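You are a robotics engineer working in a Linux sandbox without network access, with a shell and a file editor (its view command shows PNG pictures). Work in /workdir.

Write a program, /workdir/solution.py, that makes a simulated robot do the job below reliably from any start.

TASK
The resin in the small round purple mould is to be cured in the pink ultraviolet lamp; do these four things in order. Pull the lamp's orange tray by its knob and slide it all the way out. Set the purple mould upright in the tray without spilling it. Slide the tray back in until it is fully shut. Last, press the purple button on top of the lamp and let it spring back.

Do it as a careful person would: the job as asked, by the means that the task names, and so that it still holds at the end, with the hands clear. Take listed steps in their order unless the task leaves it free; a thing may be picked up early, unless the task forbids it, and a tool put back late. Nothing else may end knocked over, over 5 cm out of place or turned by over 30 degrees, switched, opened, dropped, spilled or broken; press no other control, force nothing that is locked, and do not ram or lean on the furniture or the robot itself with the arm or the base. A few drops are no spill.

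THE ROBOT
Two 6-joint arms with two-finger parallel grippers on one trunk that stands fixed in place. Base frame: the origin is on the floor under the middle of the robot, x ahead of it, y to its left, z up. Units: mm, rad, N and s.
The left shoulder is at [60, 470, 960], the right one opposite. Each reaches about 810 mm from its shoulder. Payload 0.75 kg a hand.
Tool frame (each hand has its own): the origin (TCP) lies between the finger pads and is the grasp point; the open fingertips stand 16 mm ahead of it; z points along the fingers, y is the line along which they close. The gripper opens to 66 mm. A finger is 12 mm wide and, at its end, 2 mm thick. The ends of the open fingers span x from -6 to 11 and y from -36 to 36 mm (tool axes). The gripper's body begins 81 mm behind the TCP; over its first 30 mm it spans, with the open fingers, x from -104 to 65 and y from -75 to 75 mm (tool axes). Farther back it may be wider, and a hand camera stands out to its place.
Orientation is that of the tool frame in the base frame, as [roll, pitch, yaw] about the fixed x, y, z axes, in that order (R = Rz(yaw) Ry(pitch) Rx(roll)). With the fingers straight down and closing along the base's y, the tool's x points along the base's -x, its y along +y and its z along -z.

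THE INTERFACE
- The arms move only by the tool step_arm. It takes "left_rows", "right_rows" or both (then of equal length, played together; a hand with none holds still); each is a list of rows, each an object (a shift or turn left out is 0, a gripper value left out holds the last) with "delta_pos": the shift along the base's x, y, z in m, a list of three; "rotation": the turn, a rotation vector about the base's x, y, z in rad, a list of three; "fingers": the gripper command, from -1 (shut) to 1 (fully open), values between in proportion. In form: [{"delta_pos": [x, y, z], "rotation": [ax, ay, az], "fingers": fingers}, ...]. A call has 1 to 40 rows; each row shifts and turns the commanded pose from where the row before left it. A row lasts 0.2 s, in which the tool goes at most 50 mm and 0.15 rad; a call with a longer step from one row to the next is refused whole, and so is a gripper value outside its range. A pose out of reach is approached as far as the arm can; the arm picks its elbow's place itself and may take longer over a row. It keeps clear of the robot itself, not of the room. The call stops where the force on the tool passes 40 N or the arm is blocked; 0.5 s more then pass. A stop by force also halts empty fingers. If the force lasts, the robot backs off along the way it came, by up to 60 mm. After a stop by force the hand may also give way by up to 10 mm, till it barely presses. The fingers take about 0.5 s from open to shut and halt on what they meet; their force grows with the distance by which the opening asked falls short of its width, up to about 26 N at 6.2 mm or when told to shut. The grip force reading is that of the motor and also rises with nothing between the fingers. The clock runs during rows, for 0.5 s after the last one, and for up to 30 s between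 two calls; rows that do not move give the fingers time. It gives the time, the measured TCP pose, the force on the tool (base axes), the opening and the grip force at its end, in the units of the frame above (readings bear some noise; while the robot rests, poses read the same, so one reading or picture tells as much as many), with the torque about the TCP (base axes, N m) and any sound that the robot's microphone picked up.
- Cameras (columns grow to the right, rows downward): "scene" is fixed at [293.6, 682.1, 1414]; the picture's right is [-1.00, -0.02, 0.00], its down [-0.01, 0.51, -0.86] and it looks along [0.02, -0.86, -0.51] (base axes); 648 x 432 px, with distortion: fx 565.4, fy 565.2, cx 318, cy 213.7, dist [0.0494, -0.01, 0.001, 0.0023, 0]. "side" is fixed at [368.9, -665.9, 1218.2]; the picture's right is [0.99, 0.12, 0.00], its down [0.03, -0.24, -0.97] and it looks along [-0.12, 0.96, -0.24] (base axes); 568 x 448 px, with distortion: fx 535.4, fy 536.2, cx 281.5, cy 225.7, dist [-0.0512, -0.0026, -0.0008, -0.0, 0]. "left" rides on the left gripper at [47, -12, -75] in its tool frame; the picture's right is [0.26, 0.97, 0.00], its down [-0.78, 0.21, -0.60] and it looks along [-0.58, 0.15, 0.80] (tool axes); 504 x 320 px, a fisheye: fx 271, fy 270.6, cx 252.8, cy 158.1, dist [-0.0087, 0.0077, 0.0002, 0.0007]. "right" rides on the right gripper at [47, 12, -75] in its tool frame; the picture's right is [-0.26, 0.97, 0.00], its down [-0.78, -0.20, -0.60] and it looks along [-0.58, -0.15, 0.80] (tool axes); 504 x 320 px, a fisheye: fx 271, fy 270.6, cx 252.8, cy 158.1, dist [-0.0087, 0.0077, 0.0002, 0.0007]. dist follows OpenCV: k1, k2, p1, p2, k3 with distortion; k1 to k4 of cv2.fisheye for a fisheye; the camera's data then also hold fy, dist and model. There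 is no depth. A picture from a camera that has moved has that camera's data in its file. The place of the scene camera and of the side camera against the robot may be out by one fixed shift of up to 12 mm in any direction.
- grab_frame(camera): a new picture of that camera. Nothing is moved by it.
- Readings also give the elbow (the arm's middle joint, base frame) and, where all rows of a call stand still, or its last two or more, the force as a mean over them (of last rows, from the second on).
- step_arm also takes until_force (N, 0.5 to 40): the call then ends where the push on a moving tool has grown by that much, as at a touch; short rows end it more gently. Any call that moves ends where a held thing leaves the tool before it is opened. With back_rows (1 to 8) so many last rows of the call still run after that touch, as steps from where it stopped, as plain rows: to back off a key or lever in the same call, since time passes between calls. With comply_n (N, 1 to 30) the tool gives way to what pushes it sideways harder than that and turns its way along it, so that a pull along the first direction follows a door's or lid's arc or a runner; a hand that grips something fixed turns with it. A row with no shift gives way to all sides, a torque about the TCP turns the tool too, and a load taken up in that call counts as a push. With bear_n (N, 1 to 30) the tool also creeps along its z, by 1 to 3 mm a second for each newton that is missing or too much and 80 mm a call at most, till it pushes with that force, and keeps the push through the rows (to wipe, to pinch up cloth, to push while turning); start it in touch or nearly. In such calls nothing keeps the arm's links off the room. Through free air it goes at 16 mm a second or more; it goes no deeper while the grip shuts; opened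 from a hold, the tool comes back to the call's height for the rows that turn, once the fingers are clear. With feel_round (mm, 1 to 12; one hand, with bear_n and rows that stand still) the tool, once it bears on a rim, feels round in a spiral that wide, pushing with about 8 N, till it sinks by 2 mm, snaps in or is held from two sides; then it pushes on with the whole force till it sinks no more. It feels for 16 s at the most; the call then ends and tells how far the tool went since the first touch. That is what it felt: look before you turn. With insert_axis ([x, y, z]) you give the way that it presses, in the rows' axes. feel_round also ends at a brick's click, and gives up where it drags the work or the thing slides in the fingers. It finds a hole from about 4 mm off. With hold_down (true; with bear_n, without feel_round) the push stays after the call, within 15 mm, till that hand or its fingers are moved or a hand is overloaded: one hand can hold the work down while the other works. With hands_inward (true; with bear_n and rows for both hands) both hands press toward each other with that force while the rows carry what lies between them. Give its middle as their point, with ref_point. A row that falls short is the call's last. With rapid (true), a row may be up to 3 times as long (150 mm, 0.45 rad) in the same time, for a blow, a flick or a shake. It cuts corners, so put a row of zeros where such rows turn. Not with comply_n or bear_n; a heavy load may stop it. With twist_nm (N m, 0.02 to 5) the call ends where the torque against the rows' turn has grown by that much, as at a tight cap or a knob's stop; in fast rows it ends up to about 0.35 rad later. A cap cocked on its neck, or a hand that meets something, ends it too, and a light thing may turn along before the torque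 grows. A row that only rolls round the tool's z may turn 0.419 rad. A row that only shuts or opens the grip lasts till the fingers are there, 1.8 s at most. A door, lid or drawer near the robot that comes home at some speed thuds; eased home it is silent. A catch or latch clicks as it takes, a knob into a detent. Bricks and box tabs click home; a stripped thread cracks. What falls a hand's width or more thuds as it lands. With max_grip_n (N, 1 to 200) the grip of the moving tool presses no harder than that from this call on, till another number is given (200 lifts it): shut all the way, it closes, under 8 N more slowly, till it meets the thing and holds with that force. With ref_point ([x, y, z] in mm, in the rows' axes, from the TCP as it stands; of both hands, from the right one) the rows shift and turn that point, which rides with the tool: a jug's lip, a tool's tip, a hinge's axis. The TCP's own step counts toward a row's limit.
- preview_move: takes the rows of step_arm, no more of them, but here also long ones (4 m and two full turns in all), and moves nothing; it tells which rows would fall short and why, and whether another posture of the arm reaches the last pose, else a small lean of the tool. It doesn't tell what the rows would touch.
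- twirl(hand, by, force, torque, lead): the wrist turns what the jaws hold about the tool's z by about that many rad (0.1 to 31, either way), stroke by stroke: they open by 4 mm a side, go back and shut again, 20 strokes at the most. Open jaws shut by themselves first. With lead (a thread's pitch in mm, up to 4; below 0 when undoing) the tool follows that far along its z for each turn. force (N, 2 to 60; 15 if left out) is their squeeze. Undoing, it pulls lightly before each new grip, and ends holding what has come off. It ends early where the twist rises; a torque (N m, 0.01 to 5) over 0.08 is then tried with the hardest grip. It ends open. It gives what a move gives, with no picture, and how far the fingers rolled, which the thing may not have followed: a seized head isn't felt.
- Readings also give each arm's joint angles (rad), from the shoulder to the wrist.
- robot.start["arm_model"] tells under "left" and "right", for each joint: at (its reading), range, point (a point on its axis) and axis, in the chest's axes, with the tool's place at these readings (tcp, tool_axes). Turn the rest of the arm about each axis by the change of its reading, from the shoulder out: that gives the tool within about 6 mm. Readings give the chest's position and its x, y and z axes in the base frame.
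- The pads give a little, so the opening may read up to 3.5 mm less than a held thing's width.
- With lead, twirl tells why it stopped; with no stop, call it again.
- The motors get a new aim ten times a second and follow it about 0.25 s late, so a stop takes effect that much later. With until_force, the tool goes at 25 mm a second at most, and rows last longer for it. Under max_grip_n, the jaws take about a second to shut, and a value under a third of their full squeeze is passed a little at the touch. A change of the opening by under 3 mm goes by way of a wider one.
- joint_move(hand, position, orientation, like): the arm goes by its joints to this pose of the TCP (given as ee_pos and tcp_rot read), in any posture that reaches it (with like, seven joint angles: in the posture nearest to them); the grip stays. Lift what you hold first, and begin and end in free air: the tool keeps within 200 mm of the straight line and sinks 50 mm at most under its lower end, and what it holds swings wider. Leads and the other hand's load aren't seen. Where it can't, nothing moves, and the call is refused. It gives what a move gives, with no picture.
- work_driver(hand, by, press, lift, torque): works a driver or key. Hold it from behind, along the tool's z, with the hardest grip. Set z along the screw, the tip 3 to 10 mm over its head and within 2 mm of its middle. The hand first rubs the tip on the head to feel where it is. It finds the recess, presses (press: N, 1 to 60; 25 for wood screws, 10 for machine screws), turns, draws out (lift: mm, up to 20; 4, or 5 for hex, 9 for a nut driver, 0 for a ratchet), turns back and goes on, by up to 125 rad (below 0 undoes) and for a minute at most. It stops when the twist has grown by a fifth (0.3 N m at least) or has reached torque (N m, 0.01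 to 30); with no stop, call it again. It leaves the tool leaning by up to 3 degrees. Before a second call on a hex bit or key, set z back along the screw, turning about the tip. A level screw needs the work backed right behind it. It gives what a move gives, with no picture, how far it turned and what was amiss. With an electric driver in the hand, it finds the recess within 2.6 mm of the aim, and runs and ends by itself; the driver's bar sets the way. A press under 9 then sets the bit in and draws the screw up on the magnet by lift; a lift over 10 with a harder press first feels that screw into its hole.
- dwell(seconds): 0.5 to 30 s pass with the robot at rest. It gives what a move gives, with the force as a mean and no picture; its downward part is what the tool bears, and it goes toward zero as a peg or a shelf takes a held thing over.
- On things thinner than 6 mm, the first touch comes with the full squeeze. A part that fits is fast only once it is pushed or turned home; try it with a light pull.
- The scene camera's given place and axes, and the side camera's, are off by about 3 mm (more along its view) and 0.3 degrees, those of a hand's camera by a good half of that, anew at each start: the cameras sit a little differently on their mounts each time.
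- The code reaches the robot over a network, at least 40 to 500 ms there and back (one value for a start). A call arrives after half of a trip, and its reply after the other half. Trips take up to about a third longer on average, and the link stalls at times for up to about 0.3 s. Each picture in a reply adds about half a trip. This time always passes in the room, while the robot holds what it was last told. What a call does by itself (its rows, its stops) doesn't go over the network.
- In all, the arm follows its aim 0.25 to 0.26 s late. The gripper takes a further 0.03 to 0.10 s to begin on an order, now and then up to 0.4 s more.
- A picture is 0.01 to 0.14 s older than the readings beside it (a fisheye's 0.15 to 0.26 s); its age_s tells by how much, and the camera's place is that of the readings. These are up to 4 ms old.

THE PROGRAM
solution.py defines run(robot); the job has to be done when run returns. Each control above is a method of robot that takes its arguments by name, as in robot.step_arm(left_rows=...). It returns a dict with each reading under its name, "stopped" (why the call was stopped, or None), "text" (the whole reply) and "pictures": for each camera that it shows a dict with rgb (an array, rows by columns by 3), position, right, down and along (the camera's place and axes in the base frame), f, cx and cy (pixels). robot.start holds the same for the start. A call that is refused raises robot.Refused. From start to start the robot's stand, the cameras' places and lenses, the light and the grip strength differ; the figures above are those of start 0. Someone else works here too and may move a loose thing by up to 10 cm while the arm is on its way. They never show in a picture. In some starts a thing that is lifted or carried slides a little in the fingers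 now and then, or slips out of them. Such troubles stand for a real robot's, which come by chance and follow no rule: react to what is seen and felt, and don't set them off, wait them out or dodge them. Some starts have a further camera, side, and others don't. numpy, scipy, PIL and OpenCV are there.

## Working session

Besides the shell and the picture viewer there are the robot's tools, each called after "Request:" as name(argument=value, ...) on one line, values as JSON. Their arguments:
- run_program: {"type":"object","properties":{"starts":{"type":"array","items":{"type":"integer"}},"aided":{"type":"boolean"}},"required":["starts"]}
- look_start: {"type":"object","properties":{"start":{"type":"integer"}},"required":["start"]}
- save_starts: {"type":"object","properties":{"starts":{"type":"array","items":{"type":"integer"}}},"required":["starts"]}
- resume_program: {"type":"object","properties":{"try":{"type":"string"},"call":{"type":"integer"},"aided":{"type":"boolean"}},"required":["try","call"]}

Start 0 reads:
time_s: 0.0
left_ee_pos: [291.1, 201.8, 1117.5]
left_tcp_rot: [3.133, -0.007, 3.14]
left_contact_force: [0.5, -1.1, 0.1]
left_wrist_torque: [0.02, -0.04, 0.0]
left_grip_width: 66.0
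left_gripper_force: 0.1
left_joint angles: [0.859, 0.007, 0.0, 1.37, 0.0, 1.775, 0.857]
left_elbow: [99.8, 423.0, 1260.0]
right_ee_pos: [280.0, -76.4, 1136.4]
right_tcp_rot: [-3.131, -0.009, -3.14]
right_contact_force: [0.4, 0.8, 0.6]
right_wrist_torque: [0.05, 0.01, 0.02]
right_grip_width: 66.0
right_gripper_force: 0.1
right_joint angles: [1.061, 0.45, 0.0, 0.665, 0.002, 2.04, 1.058]
right_elbow: [150.1, -309.2, 1204.2]
chest position: [0.1, 0.0, 960.1]
chest axes: [[1.0, -0.0002, 0.0], [0.0002, 1.0, 0.0], [0.0, 0.0, 1.0]]
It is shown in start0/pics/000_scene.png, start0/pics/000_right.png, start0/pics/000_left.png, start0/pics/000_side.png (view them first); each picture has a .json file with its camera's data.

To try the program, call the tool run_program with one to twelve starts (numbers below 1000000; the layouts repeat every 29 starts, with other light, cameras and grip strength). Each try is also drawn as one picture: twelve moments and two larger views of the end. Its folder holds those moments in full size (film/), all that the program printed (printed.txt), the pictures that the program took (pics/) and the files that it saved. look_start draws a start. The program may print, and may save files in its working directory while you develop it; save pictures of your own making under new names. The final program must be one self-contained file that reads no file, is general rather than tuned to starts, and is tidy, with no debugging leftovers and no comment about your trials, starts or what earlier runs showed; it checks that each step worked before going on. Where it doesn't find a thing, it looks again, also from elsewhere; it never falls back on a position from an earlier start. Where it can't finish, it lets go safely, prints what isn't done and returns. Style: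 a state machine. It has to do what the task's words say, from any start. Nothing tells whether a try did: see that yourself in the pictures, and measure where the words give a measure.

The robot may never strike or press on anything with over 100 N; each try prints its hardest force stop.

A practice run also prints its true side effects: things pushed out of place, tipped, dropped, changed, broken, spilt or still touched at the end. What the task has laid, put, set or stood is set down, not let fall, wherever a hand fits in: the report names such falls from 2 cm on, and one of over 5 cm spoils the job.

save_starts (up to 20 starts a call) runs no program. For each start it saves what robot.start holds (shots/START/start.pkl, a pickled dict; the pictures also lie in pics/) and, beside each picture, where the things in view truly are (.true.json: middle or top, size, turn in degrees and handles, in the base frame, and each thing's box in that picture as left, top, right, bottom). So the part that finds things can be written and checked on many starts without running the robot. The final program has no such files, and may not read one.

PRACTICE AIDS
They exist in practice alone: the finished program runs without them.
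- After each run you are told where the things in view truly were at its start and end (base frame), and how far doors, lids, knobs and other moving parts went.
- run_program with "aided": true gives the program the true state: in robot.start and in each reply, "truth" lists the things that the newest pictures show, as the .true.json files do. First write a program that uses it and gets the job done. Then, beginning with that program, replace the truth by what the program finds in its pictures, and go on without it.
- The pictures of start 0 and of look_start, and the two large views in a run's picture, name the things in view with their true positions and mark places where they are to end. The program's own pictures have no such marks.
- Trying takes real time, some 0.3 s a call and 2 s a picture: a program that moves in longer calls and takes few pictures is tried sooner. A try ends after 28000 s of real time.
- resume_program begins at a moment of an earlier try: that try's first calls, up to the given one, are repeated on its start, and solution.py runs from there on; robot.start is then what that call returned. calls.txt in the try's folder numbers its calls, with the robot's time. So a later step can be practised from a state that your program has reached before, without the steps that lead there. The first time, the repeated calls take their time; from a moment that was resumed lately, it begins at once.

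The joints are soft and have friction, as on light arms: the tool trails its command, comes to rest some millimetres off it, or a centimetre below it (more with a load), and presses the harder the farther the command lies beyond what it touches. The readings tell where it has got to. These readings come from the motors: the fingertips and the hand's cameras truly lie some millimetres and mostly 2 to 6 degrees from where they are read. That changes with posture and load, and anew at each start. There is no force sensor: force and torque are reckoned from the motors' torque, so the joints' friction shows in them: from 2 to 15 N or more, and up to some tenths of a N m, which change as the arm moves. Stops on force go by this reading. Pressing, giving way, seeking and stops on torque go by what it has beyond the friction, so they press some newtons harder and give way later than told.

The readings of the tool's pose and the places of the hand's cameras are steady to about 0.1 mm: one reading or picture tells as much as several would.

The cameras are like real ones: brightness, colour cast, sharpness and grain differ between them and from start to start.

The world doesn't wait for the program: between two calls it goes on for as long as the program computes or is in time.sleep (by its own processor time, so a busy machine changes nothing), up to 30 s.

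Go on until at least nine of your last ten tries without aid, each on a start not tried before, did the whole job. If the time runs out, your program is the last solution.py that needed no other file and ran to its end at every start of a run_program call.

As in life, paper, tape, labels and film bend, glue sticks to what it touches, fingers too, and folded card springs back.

```bash
cd /workdir; ls -laR . | head -60; for f in start0/pics/*.json; do echo $f; cat $f; echo; done; nproc; free -g; python3 -c "import cv2, numpy, scipy; print(cv2.__version__, numpy.__version__, scipy.__version__)"
```

```text
.:
total 16
drwxr-xr-x  4 agent agent 4096 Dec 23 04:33 .
drwxr-xr-x 22 root  root  4096 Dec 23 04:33 ..
drwxr-xr-x  2 agent agent 4096 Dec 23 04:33 pics
drwxr-xr-x  3 agent agent 4096 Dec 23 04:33 start0

./pics:
total 8
drwxr-xr-x 2 agent agent 4096 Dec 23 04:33 .
drwxr-xr-x 4 agent agent 4096 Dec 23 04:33 ..

./start0:
total 12
drwxr-xr-x 3 agent agent 4096 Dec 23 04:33 .
drwxr-xr-x 4 agent agent 4096 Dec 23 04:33 ..
drwxr-xr-x 2 agent agent 4096 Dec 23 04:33 pics

./start0/pics:
total 1224
drwxr-xr-x 2 agent agent   4096 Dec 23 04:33 .
drwxr-xr-x 3 agent agent   4096 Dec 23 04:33 ..
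-rw-r--r-- 1 agent agent    271 Jan  1  1970 000_left.json
-rw-r--r-- 1 agent agent 248450 Jan  1  1970 000_left.png
-rw-r--r-- 1 agent agent    272 Jan  1  1970 000_right.json
-rw-r--r-- 1 agent agent 211585 Jan  1  1970 000_right.png
-rw-r--r-- 1 agent agent    271 Jan  1  1970 000_scene.json
-rw-r--r-- 1 agent agent 427217 Jan  1  1970 000_scene.png
-rw-r--r-- 1 agent agent    273 Jan  1  1970 000_side.json
-rw-r--r-- 1 agent agent 335310 Jan  1  1970 000_side.png
start0/pics/000_left.json
{"position": [244.3, 189.2, 1192.5], "right": [-0.2543, 0.9672, 0.0071], "down": [0.7798, 0.2006, 0.593], "along": [0.5721, 0.1564, -0.8051], "f": 271.0, "cx": 252.8, "cy": 158.1, "fy": 270.6, "dist": [-0.0087, 0.0077, 0.0002, 0.0007], "model": "fisheye", "age_s": 0.189}
start0/pics/000_right.json
{"position": [232.6, -63.3, 1211.9], "right": [0.2544, 0.967, -0.0147], "down": [0.7804, -0.1962, 0.5937], "along": [0.5711, -0.1625, -0.8046], "f": 271.0, "cx": 252.8, "cy": 158.1, "fy": 270.6, "dist": [-0.0087, 0.0077, 0.0002, 0.0007], "model": "fisheye", "age_s": 0.21}
start0/pics/000_scene.json
{"position": [293.6, 682.1, 1414.0], "right": [-0.9998, -0.0198, 0.0], "down": [-0.0101, 0.5079, -0.8614], "along": [0.0171, -0.8612, -0.508], "f": 565.4, "cx": 318.0, "cy": 213.7, "fy": 565.2, "dist": [0.0494, -0.01, 0.001, 0.0023, 0], "model": "radial", "age_s": 0.048}
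start0/pics/000_side.json
{"position": [368.9, -665.9, 1218.2], "right": [0.9922, 0.1244, 0.0], "down": [0.0301, -0.2403, -0.9702], "along": [-0.1207, 0.9627, -0.2422], "f": 535.4, "cx": 281.5, "cy": 225.7, "fy": 536.2, "dist": [-0.0512, -0.0026, -0.0008, -0.0, 0], "model": "radial", "age_s": 0.04}
2
               total        used        free      shared  buff/cache   available
Mem:               3           0           3           0           0           3
Swap:              0           0           0
4.12.0 2.3.5 1.16.1
```

View /workdir/start0/pics/000_scene.png

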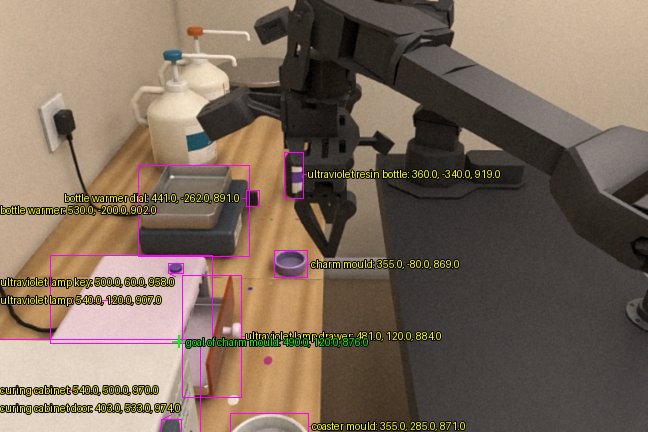

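View /workdir/start0/pics/000_side.png

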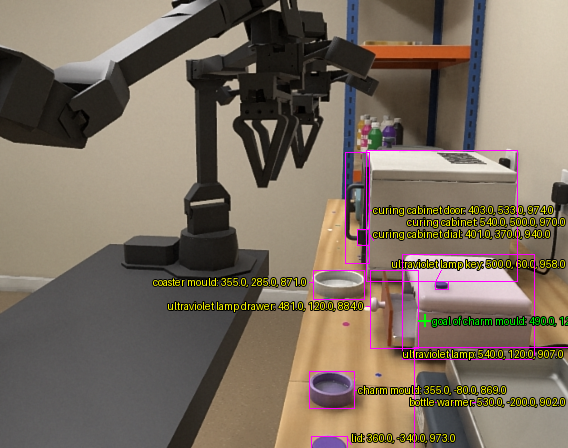

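View /workdir/start0/pics/000_left.png

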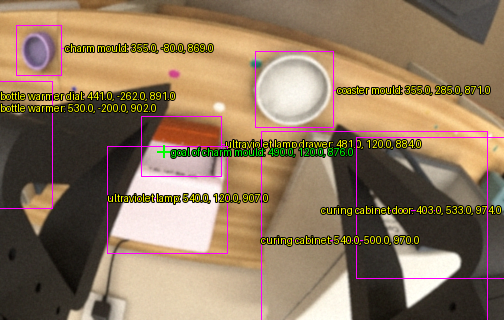

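View /workdir/start0/pics/000_right.png

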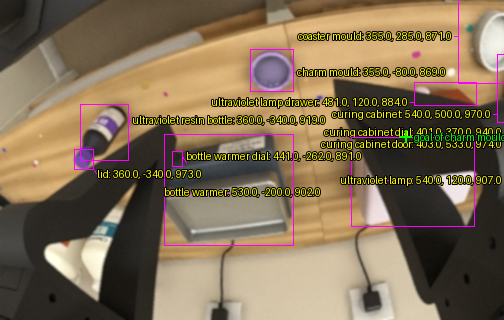

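Request:
save_starts(starts=[0,1,2,3,4,5,6,7,8,9,10,11,12,13,14,15,16,17,18,19])

```text
shots/0: start.pkl, pics/000_scene.true.json, pics/000_right.true.json, pics/000_left.true.json, pics/000_side.true.json
shots/1: start.pkl, pics/000_scene.true.json, pics/000_right.true.json, pics/000_left.true.json, pics/000_side.true.json
shots/2: start.pkl, pics/000_scene.true.json, pics/000_right.true.json, pics/000_left.true.json, pics/000_side.true.json
shots/3: start.pkl, pics/000_scene.true.json, pics/000_right.true.json, pics/000_left.true.json, pics/000_side.true.json
shots/4: start.pkl, pics/000_scene.true.json, pics/000_right.true.json, pics/000_left.true.json, pics/000_side.true.json
shots/5: start.pkl, pics/000_scene.true.json, pics/000_right.true.json, pics/000_left.true.json, pics/000_side.true.json
shots/6: start.pkl, pics/000_scene.true.json, pics/000_right.true.json, pics/000_left.true.json, pics/000_side.true.json
shots/7: start.pkl, pics/000_scene.true.json, pics/000_right.true.json, pics/000_left.true.json, pics/000_side.true.json
shots/8: start.pkl, pics/000_scene.true.json, pics/000_right.true.json, pics/000_left.true.json, pics/000_side.true.json
shots/9: start.pkl, pics/000_scene.true.json, pics/000_right.true.json, pics/000_left.true.json, pics/000_side.true.json
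shots/10: start.pkl, pics/000_scene.true.json, pics/000_right.true.json, pics/000_left.true.json, pics/000_side.true.json
shots/11: start.pkl, pics/000_scene.true.json, pics/000_right.true.json, pics/000_left.true.json, pics/000_side.true.json
shots/12: start.pkl, pics/000_scene.true.json, pics/000_right.true.json, pics/000_left.true.json, pics/000_side.true.json
shots/13: start.pkl, pics/000_scene.true.json, pics/000_right.true.json, pics/000_left.true.json, pics/000_side.true.json
shots/14: start.pkl, pics/000_scene.true.json, pics/000_right.true.json, pics/000_left.true.json, pics/000_side.true.json
shots/15: start.pkl, pics/000_scene.true.json, pics/000_right.true.json, pics/000_left.true.json, pics/000_side.true.json
shots/16: start.pkl, pics/000_scene.true.json, pics/000_right.true.json, pics/000_left.true.json, pics/000_side.true.json
shots/17: start.pkl, pics/000_scene.true.json, pics/000_right.true.json, pics/000_left.true.json, pics/000_side.true.json
shots/18: start.pkl, pics/000_scene.true.json, pics/000_right.true.json, pics/000_left.true.json, pics/000_side.true.json
shots/19: start.pkl, pics/000_scene.true.json, pics/000_right.true.json, pics/000_left.true.json, pics/000_side.true.json
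```

```bash
cd /workdir; ls shots/0 shots/0/pics shots/1/pics; for c in scene side left right; do echo $c; cat shots/0/pics/000_$c.true.json; echo; done; python3 -c "
import pickle
s=pickle.load(open('shots/0/start.pkl','rb'))
for k,v in s.items():
    if k=='pictures':
        for c,p in v.items(): print(c,{a:(b if a!='rgb' else b.shape) for a,b in p.items()})
    else: print(k,repr(v))
"
```

```text
shots/0:
pics
start.pkl

shots/0/pics:
000_left.json
000_left.png
000_left.true.json
000_right.json
000_right.png
000_right.true.json
000_scene.json
000_scene.png
000_scene.true.json
000_side.json
000_side.png
000_side.true.json

shots/1/pics:
000_left.json
000_left.png
000_left.true.json
000_right.json
000_right.png
000_right.true.json
000_scene.json
000_scene.png
000_scene.true.json
000_side.json
000_side.png
000_side.true.json
scene
{"time_s": 0.0, "things": [{"name": "ultraviolet lamp drawer", "centre": [481.0, 120.0, 884.0], "handles": [[411.0, 120.0, 900.0]], "moves": "slides", "axis": [-1.0, 0.0, 0.0], "now": 30.0, "shut_open": [0.0, 110.0], "box": [182, 275, 241, 397]}, {"name": "charm mould", "centre": [355.0, -80.0, 869.0], "size": [54.0, 53.0, 18.0], "yaw": -90.0, "tilt": 0, "foot_top_z": [860.0, 878.0], "box": [274, 250, 307, 277]}, {"name": "ultraviolet lamp tray", "top": [490.0, 120.0, 876.0], "size": [140.0, 90.0], "yaw": -90.0}, {"name": "ultraviolet lamp key", "centre": [500.0, 60.0, 958.0], "handles": [[500.0, 60.0, 962.0]], "moves": "slides", "axis": [0.0, 0.0, -1.0], "now": -0.0, "shut_open": [0.0, 3.0], "box": [168, 263, 183, 273]}, {"name": "curing cabinet dial", "centre": [401.0, 370.0, 940.0], "handles": [[395.0, 370.0, 940.0]], "moves": "turns", "axis": [1.0, 0.0, 0.0], "pivot": [410.0, 370.0, 940.0], "now": 0.0, "shut_open": [0.0, 90.0]}, {"name":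 "coaster mould", "centre": [355.0, 285.0, 871.0], "size": [96.0, 94.0, 22.0], "yaw": -90.0, "tilt": 0, "foot_top_z": [860.0, 882.0], "box": [230, 413, 308, 434]}, {"name": "lid", "centre": [360.0, -340.0, 973.0], "size": [24.0, 24.0, 16.0], "yaw": -90.0, "tilt": 0, "foot_top_z": [965.0, 981.0]}, {"name": "ultraviolet lamp", "centre": [540.0, 120.0, 907.0], "size": [200.0, 150.0, 95.0], "yaw": -90.0, "tilt": 0, "foot_top_z": [860.0, 955.0], "box": [50, 255, 212, 343]}, {"name": "bottle warmer dial", "centre": [441.0, -262.0, 891.0], "handles": [[435.0, -262.0, 891.0]], "moves": "turns", "axis": [1.0, 0.0, 0.0], "pivot": [450.0, -262.0, 891.0], "now": 0.0, "shut_open": [0.0, 90.0], "box": [246, 190, 259, 206]}, {"name": "ultraviolet resin bottle", "centre": [360.0, -340.0, 919.0], "size": [44.0, 44.0, 118.0], "yaw": -90.0, "tilt": 0, "foot_top_z": [860.0, 978.0], "box": [284, 152, 303, 198]}, {"name": "bottle warmer", "centre": [530.0, -200.0, 902.0], "size": [200.0, 160.0, 85.0], "yaw": -90.0, "tilt": 0, "foot_top_z": [860.0, 945.0], "box": [138, 165, 249, 256]}, {"name": "curing cabinet door", "centre": [403.0, 533.0, 974.0], "handles": [[368.0, 432.0, 975.0]], "moves": "turns", "axis": [0.0, 0.0, -1.0], "pivot": [402.0, 668.0, 960.0], "now": 0.0, "shut_open": [0.0, 105.0], "box": [161, 419, 181, 434]}, {"name": "curing cabinet", "centre": [540.0, 500.0, 970.0], "size": [340.0, 260.0, 220.0], "yaw": -90.0, "tilt": 0, "foot_top_z": [860.0, 1080.0], "box": [-12, 339, 200, 437]}]}
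side
{"time_s": 0.0, "things": [{"name": "ultraviolet lamp drawer", "centre": [481.0, 120.0, 884.0], "handles": [[411.0, 120.0, 900.0]], "moves": "slides", "axis": [-1.0, 0.0, 0.0], "now": 30.0, "shut_open": [0.0, 110.0], "box": [370, 270, 418, 348]}, {"name": "charm mould", "centre": [355.0, -80.0, 869.0], "size": [54.0, 53.0, 18.0], "yaw": -90.0, "tilt": 0, "foot_top_z": [860.0, 878.0], "box": [309, 371, 354, 408]}, {"name": "ultraviolet lamp tray", "top": [490.0, 120.0, 876.0], "size": [140.0, 90.0], "yaw": -90.0}, {"name": "ultraviolet lamp key", "centre": [500.0, 60.0, 958.0], "handles": [[500.0, 60.0, 962.0]], "moves": "slides", "axis": [0.0, 0.0, -1.0], "now": -0.0, "shut_open": [0.0, 3.0], "box": [435, 281, 448, 289]}, {"name": "curing cabinet dial", "centre": [401.0, 370.0, 940.0], "handles": [[395.0, 370.0, 940.0]], "moves": "turns", "axis": [1.0, 0.0, 0.0], "pivot": [410.0, 370.0, 940.0], "now": 0.0, "shut_open": [0.0, 90.0], "box": [357, 229, 369, 245]}, {"name": "coaster mould", "centre": [355.0, 285.0, 871.0], "size": [96.0, 94.0, 22.0], "yaw": -90.0, "tilt": 0, "foot_top_z": [860.0, 882.0], "box": [313, 270, 364, 299]}, {"name": "lid", "centre": [360.0, -340.0, 973.0], "size": [24.0, 24.0, 16.0], "yaw": -90.0, "tilt": 0, "foot_top_z": [965.0, 981.0], "box": [311, 436, 347, 456]}, {"name": "ultraviolet lamp", "centre": [540.0, 120.0, 907.0], "size": [200.0, 150.0, 95.0], "yaw": -90.0, "tilt": 0, "foot_top_z": [860.0, 955.0], "box": [402, 254, 534, 359]}, {"name": "bottle warmer dial", "centre": [441.0, -262.0, 891.0], "handles": [[435.0, -262.0, 891.0]], "moves": "turns", "axis": [1.0, 0.0, 0.0], "pivot": [450.0, -262.0, 891.0], "now": 0.0, "shut_open": [0.0, 90.0]}, {"name": "ultraviolet resin bottle", "centre": [360.0, -340.0, 919.0], "size": [44.0, 44.0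, 118.0], "yaw": -90.0, "tilt": 0, "foot_top_z": [860.0, 978.0]}, {"name": "bottle warmer", "centre": [530.0, -200.0, 902.0], "size": [200.0, 160.0, 85.0], "yaw": -90.0, "tilt": 0, "foot_top_z": [860.0, 945.0], "box": [414, 347, 572, 456]}, {"name": "curing cabinet door", "centre": [403.0, 533.0, 974.0], "handles": [[368.0, 432.0, 975.0]], "moves": "turns", "axis": [0.0, 0.0, -1.0], "pivot": [402.0, 668.0, 960.0], "now": 0.0, "shut_open": [0.0, 105.0], "box": [345, 152, 369, 263]}, {"name": "curing cabinet", "centre": [540.0, 500.0, 970.0], "size": [340.0, 260.0, 220.0], "yaw": -90.0, "tilt": 0, "foot_top_z": [860.0, 1080.0], "box": [366, 150, 517, 281]}]}
left
{"time_s": 0.0, "things": [{"name": "ultraviolet lamp drawer", "centre": [481.0, 120.0, 884.0], "handles": [[411.0, 120.0, 900.0]], "moves": "slides", "axis": [-1.0, 0.0, 0.0], "now": 30.0, "shut_open": [0.0, 110.0], "box": [141, 116, 221, 176]}, {"name": "charm mould", "centre": [355.0, -80.0, 869.0], "size": [54.0, 53.0, 18.0], "yaw": -90.0, "tilt": 0, "foot_top_z": [860.0, 878.0], "box": [16, 25, 61, 75]}, {"name": "ultraviolet lamp tray", "top": [490.0, 120.0, 876.0], "size": [140.0, 90.0], "yaw": -90.0}, {"name": "ultraviolet lamp key", "centre": [500.0, 60.0, 958.0], "handles": [[500.0, 60.0, 962.0]], "moves": "slides", "axis": [0.0, 0.0, -1.0], "now": -0.0, "shut_open": [0.0, 3.0]}, {"name": "curing cabinet dial", "centre": [401.0, 370.0, 940.0], "handles": [[395.0, 370.0, 940.0]], "moves": "turns", "axis": [1.0, 0.0, 0.0], "pivot": [410.0, 370.0, 940.0], "now": 0.0, "shut_open": [0.0, 90.0]}, {"name": "coaster mould", "centre": [355.0, 285.0, 871.0], "size": [96.0, 94.0, 22.0], "yaw": -90.0, "tilt": 0, "foot_top_z": [860.0, 882.0], "box": [255, 51, 333, 127]}, {"name": "lid", "centre": [360.0, -340.0, 973.0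], "size": [24.0, 24.0, 16.0], "yaw": -90.0, "tilt": 0, "foot_top_z": [965.0, 981.0]}, {"name": "ultraviolet lamp", "centre": [540.0, 120.0, 907.0], "size": [200.0, 150.0, 95.0], "yaw": -90.0, "tilt": 0, "foot_top_z": [860.0, 955.0], "box": [107, 146, 227, 253]}, {"name": "bottle warmer dial", "centre": [441.0, -262.0, 891.0], "handles": [[435.0, -262.0, 891.0]], "moves": "turns", "axis": [1.0, 0.0, 0.0], "pivot": [450.0, -262.0, 891.0], "now": 0.0, "shut_open": [0.0, 90.0], "box": [-43, 87, -24, 109]}, {"name": "ultraviolet resin bottle", "centre": [360.0, -340.0, 919.0], "size": [44.0, 44.0, 118.0], "yaw": -90.0, "tilt": 0, "foot_top_z": [860.0, 978.0]}, {"name": "bottle warmer", "centre": [530.0, -200.0, 902.0], "size": [200.0, 160.0, 85.0], "yaw": -90.0, "tilt": 0, "foot_top_z": [860.0, 945.0], "box": [-50, 81, 52, 208]}, {"name": "curing cabinet door", "centre": [403.0, 533.0, 974.0], "handles": [[368.0, 432.0, 975.0]], "moves": "turns", "axis": [0.0, 0.0, -1.0], "pivot": [402.0, 668.0, 960.0], "now": 0.0, "shut_open": [0.0, 105.0], "box": [356, 137, 525, 278]}, {"name": "curing cabinet", "centre": [540.0, 500.0, 970.0], "size": [340.0, 260.0, 220.0], "yaw": -90.0, "tilt": 0, "foot_top_z": [860.0, 1080.0], "box": [261, 131, 487, 344]}]}
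right
{"time_s": 0.0, "things": [{"name": "ultraviolet lamp drawer", "centre": [481.0, 120.0, 884.0], "handles": [[411.0, 120.0, 900.0]], "moves": "slides", "axis": [-1.0, 0.0, 0.0], "now": 30.0, "shut_open": [0.0, 110.0], "box": [414, 82, 476, 105]}, {"name": "charm mould", "centre": [355.0, -80.0, 869.0], "size": [54.0, 53.0, 18.0], "yaw": -90.0, "tilt": 0, "foot_top_z": [860.0, 878.0], "box": [250, 49, 293, 91]}, {"name": "ultraviolet lamp tray", "top": [490.0, 120.0, 876.0], "size": [140.0, 90.0], "yaw": -90.0}, {"name": "ultraviolet lamp key", "centre": [500.0, 60.0, 958.0], "handles": [[500.0, 60.0, 962.0]], "moves": "slides", "axis": [0.0, 0.0, -1.0], "now": -0.0, "shut_open": [0.0, 3.0]}, {"name": "curing cabinet dial", "centre": [401.0, 370.0, 940.0], "handles": [[395.0, 370.0, 940.0]], "moves": "turns", "axis": [1.0, 0.0, 0.0], "pivot": [410.0, 370.0, 940.0], "now": 0.0, "shut_open": [0.0, 90.0], "box": [540, 68, 557, 93]}, {"name": "coaster mould", "centre": [355.0, 285.0, 871.0], "size": [96.0, 94.0, 22.0], "yaw": -90.0, "tilt": 0, "foot_top_z": [860.0, 882.0], "box": [458, -7, 530, 83]}, {"name": "lid", "centre": [360.0, -340.0, 973.0], "size": [24.0, 24.0, 16.0], "yaw": -90.0, "tilt": 0, "foot_top_z": [965.0, 981.0], "box": [74, 149, 93, 169]}, {"name": "ultraviolet lamp", "centre": [540.0, 120.0, 907.0], "size": [200.0, 150.0, 95.0], "yaw": -90.0, "tilt": 0, "foot_top_z": [860.0, 955.0], "box": [351, 137, 474, 226]}, {"name": "bottle warmer dial", "centre": [441.0, -262.0, 891.0], "handles": [[435.0, -262.0, 891.0]], "moves": "turns", "axis": [1.0, 0.0, 0.0], "pivot": [450.0, -262.0, 891.0], "now": 0.0, "shut_open": [0.0, 90.0], "box": [172, 151, 182, 166]}, {"name": "ultraviolet resin bottle", "centre": [360.0, -340.0, 919.0], "size": [44.0, 44.0, 118.0],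 "yaw": -90.0, "tilt": 0, "foot_top_z": [860.0, 978.0], "box": [80, 104, 128, 160]}, {"name": "bottle warmer", "centre": [530.0, -200.0, 902.0], "size": [200.0, 160.0, 85.0], "yaw": -90.0, "tilt": 0, "foot_top_z": [860.0, 945.0], "box": [164, 134, 293, 245]}, {"name": "curing cabinet door", "centre": [403.0, 533.0, 974.0], "handles": [[368.0, 432.0, 975.0]], "moves": "turns", "axis": [0.0, 0.0, -1.0], "pivot": [402.0, 668.0, 960.0], "now": 0.0, "shut_open": [0.0, 105.0], "box": [533, 54, 555, 78]}, {"name": "curing cabinet", "centre": [540.0, 500.0, 970.0], "size": [340.0, 260.0, 220.0], "yaw": -90.0, "tilt": 0, "foot_top_z": [860.0, 1080.0], "box": [497, 54, 560, 122]}]}
stopped None
text 'time_s: 0.0\nleft_ee_pos: [291.1, 201.8, 1117.5]\nleft_tcp_rot: [3.133, -0.007, 3.14]\nleft_contact_force: [0.5, -1.1, 0.1]\nleft_wrist_torque: [0.02, -0.04, 0.0]\nleft_grip_width: 66.0\nleft_gripper_force: 0.1\nleft_joint angles: [0.859, 0.007, 0.0, 1.37, 0.0, 1.775, 0.857]\nleft_elbow: [99.8, 423.0, 1260.0]\nright_ee_pos: [280.0, -76.4, 1136.4]\nright_tcp_rot: [-3.131, -0.009, -3.14]\nright_contact_force: [0.4, 0.8, 0.6]\nright_wrist_torque: [0.05, 0.01, 0.02]\nright_grip_width: 66.0\nright_gripper_force: 0.1\nright_joint angles: [1.061, 0.45, 0.0, 0.665, 0.002, 2.04, 1.058]\nright_elbow: [150.1, -309.2, 1204.2]\nchest position: [0.1, 0.0, 960.1]\nchest axes: [[1.0, -0.0002, 0.0], [0.0002, 1.0, 0.0], [0.0, 0.0, 1.0]]'
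time_s 0.0
left_ee_pos [291.1, 201.8, 1117.5]
left_tcp_rot [3.133, -0.007, 3.14]
left_contact_force [0.5, -1.1, 0.1]
left_wrist_torque [0.02, -0.04, 0.0]
left_grip_width 66.0
left_gripper_force 0.1
left_joint angles [0.859, 0.007, 0.0, 1.37, 0.0, 1.775, 0.857]
left_elbow [99.8, 423.0, 1260.0]
right_ee_pos [280.0, -76.4, 1136.4]
right_tcp_rot [-3.131, -0.009, -3.14]
right_contact_force [0.4, 0.8, 0.6]
right_wrist_torque [0.05, 0.01, 0.02]
right_grip_width 66.0
right_gripper_force 0.1
right_joint angles [1.061, 0.45, 0.0, 0.665, 0.002, 2.04, 1.058]
right_elbow [150.1, -309.2, 1204.2]
chest position [0.1, 0.0, 960.1]
chest axes [[1.0, -0.0002, 0.0], [0.0002, 1.0, 0.0], [0.0, 0.0, 1.0]]
scene {'position': array([ 293.6,  682.1, 1414. ]), 'right': array([-0.9998, -0.0198,  0.    ]), 'down': array([-0.0101,  0.5079, -0.8614]), 'along': array([ 0.0171, -0.8612, -0.508 ]), 'f': 565.4, 'cx': 318.0, 'cy': 213.7, 'fy': 565.2, 'dist': array([ 0.0494, -0.01  ,  0.001 ,  0.0023,  0.    ]), 'model': 'radial', 'age_s': 0.048, 'rgb': (432, 648, 3)}
right {'position': array([ 232.6,  -63.3, 1211.9]), 'right': array([ 0.2544,  0.967 , -0.0147]), 'down': array([ 0.7804, -0.1962,  0.5937]), 'along': array([ 0.5711, -0.1625, -0.8046]), 'f': 271.0, 'cx': 252.8, 'cy': 158.1, 'fy': 270.6, 'dist': array([-0.0087,  0.0077,  0.0002,  0.0007]), 'model': 'fisheye', 'age_s': 0.21, 'rgb': (320, 504, 3)}
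left {'position': array([ 244.3,  189.2, 1192.5]), 'right': array([-0.2543,  0.9672,  0.0071]), 'down': array([0.7798, 0.2006, 0.593 ]), 'along': array([ 0.5721,  0.1564, -0.8051]), 'f': 271.0, 'cx': 252.8, 'cy': 158.1, 'fy': 270.6, 'dist': array([-0.0087,  0.0077,  0.0002,  0.0007]), 'model': 'fisheye', 'age_s': 0.189, 'rgb': (320, 504, 3)}
side {'position': array([ 368.9, -665.9, 1218.2]), 'right': array([0.9922, 0.1244, 0.    ]), 'down': array([ 0.0301, -0.2403, -0.9702]), 'along': array([-0.1207,  0.9627, -0.2422]), 'f': 535.4, 'cx': 281.5, 'cy': 225.7, 'fy': 536.2, 'dist': array([-0.0512, -0.0026, -0.0008, -0.    ,  0.    ]), 'model': 'radial', 'age_s': 0.04, 'rgb': (448, 568, 3)}
arm_model {'left': {'at': [0.85905, 0.0075, 0.0, 1.36991, 0.00035, 1.77517, 0.85696], 'range': [[-3.05433, 3.05433], [-1.81514, 1.22173], [0.0, 0.0], [0.03491, 3.10669], [-3.05433, 3.05433], [-1.8326, 2.19911], [-3.05433, 3.05433]], 'point': [[60.0, 470.0, -48.0], [60.0, 470.0, 0.0], [60.0, 470.0, 0.0], [100.4, 423.2, 299.5], [228.5, 274.6, 338.0], [292.6, 200.3, 357.2], [291.9, 201.1, 252.5]], 'axis': [[0.0, 0.0, -1.0], [0.7573, 0.6531, 0.0], [0.0, 0.0, 0.0], [0.7573, 0.6531, 0.0], [-0.6409, 0.7432, -0.1922], [0.7573, 0.653, -0.0004], [0.0075, -0.008, 0.9999]], 'slides': [False, False, False, False, False, False, False], 'tcp': [291.2, 201.8, 157.5], 'tool_axes': [[-1.0, 0.0014, 0.0067], [0.0014, 1.0, 0.008], [-0.0067, 0.008, -0.9999]]}, 'right': {'at': [1.06029, 0.45029, 0.0, 0.66532, 0.00244, 2.03994, 1.05854], 'range': [[-3.05433, 3.05433], [-1.81514, 1.22173], [0.0, 0.0], [0.03491, 3.10669], [-3.05433, 3.05433], [-1.8326, 2.19911], [-3.05433, 3.05433]], 'point': [[60.0, -470.0, -48.1], [60.0, -470.0, 0.0], [60.0, -470.0, 0.0], [150.0, -309.3, 244.2], [237.8, -152.6, 332.1], [281.6, -74.2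, 376.1], [280.7, -75.4, 271.3]], 'axis': [[0.0, 0.0, 1.0], [-0.8725, 0.4886, 0.0], [0.0, 0.0, 0.0], [-0.8725, 0.4886, 0.0], [0.4388, 0.7837, 0.4396], [-0.873, 0.4877, 0.0022], [-0.0087, -0.0111, -0.9999]], 'slides': [False, False, False, False, False, False, False], 'tcp': [280.0, -76.4, 176.4], 'tool_axes': [[-1.0, -0.0021, 0.008], [-0.0022, 0.9999, -0.0111], [-0.0079, -0.0111, -0.9999]]}}
```

Request:
save_starts(starts=[20,21,22,23,24,25,26,27,28,29,30,31,32,33,34,35,36,37,38,39])

```text
shots/20: start.pkl, pics/000_scene.true.json, pics/000_right.true.json, pics/000_left.true.json, pics/000_side.true.json
shots/21: start.pkl, pics/000_scene.true.json, pics/000_right.true.json, pics/000_left.true.json, pics/000_side.true.json
shots/22: start.pkl, pics/000_scene.true.json, pics/000_right.true.json, pics/000_left.true.json, pics/000_side.true.json
shots/23: start.pkl, pics/000_scene.true.json, pics/000_right.true.json, pics/000_left.true.json, pics/000_side.true.json
shots/24: start.pkl, pics/000_scene.true.json, pics/000_right.true.json, pics/000_left.true.json, pics/000_side.true.json
shots/25: start.pkl, pics/000_scene.true.json, pics/000_right.true.json, pics/000_left.true.json, pics/000_side.true.json
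shots/26: start.pkl, pics/000_scene.true.json, pics/000_right.true.json, pics/000_left.true.json, pics/000_side.true.json
shots/27: start.pkl, pics/000_scene.true.json, pics/000_right.true.json, pics/000_left.true.json, pics/000_side.true.json
shots/28: start.pkl, pics/000_scene.true.json, pics/000_right.true.json, pics/000_left.true.json, pics/000_side.true.json
shots/29: start.pkl, pics/000_scene.true.json, pics/000_right.true.json, pics/000_left.true.json, pics/000_side.true.json
shots/30: start.pkl, pics/000_scene.true.json, pics/000_right.true.json, pics/000_left.true.json, pics/000_side.true.json
shots/31: start.pkl, pics/000_scene.true.json, pics/000_right.true.json, pics/000_left.true.json, pics/000_side.true.json
shots/32: start.pkl, pics/000_scene.true.json, pics/000_right.true.json, pics/000_left.true.json, pics/000_side.true.json
shots/33: start.pkl, pics/000_scene.true.json, pics/000_right.true.json, pics/000_left.true.json, pics/000_side.true.json
shots/34: start.pkl, pics/000_scene.true.json, pics/000_right.true.json, pics/000_left.true.json, pics/000_side.true.json
shots/35: start.pkl, pics/000_scene.true.json, pics/000_right.true.json, pics/000_left.true.json, pics/000_side.true.json
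shots/36: start.pkl, pics/000_scene.true.json, pics/000_right.true.json, pics/000_left.true.json, pics/000_side.true.json
shots/37: start.pkl, pics/000_scene.true.json, pics/000_right.true.json, pics/000_left.true.json, pics/000_side.true.json
shots/38: start.pkl, pics/000_scene.true.json, pics/000_right.true.json, pics/000_left.true.json, pics/000_side.true.json
shots/39: start.pkl, pics/000_scene.true.json, pics/000_right.true.json, pics/000_left.true.json, pics/000_side.true.json
```

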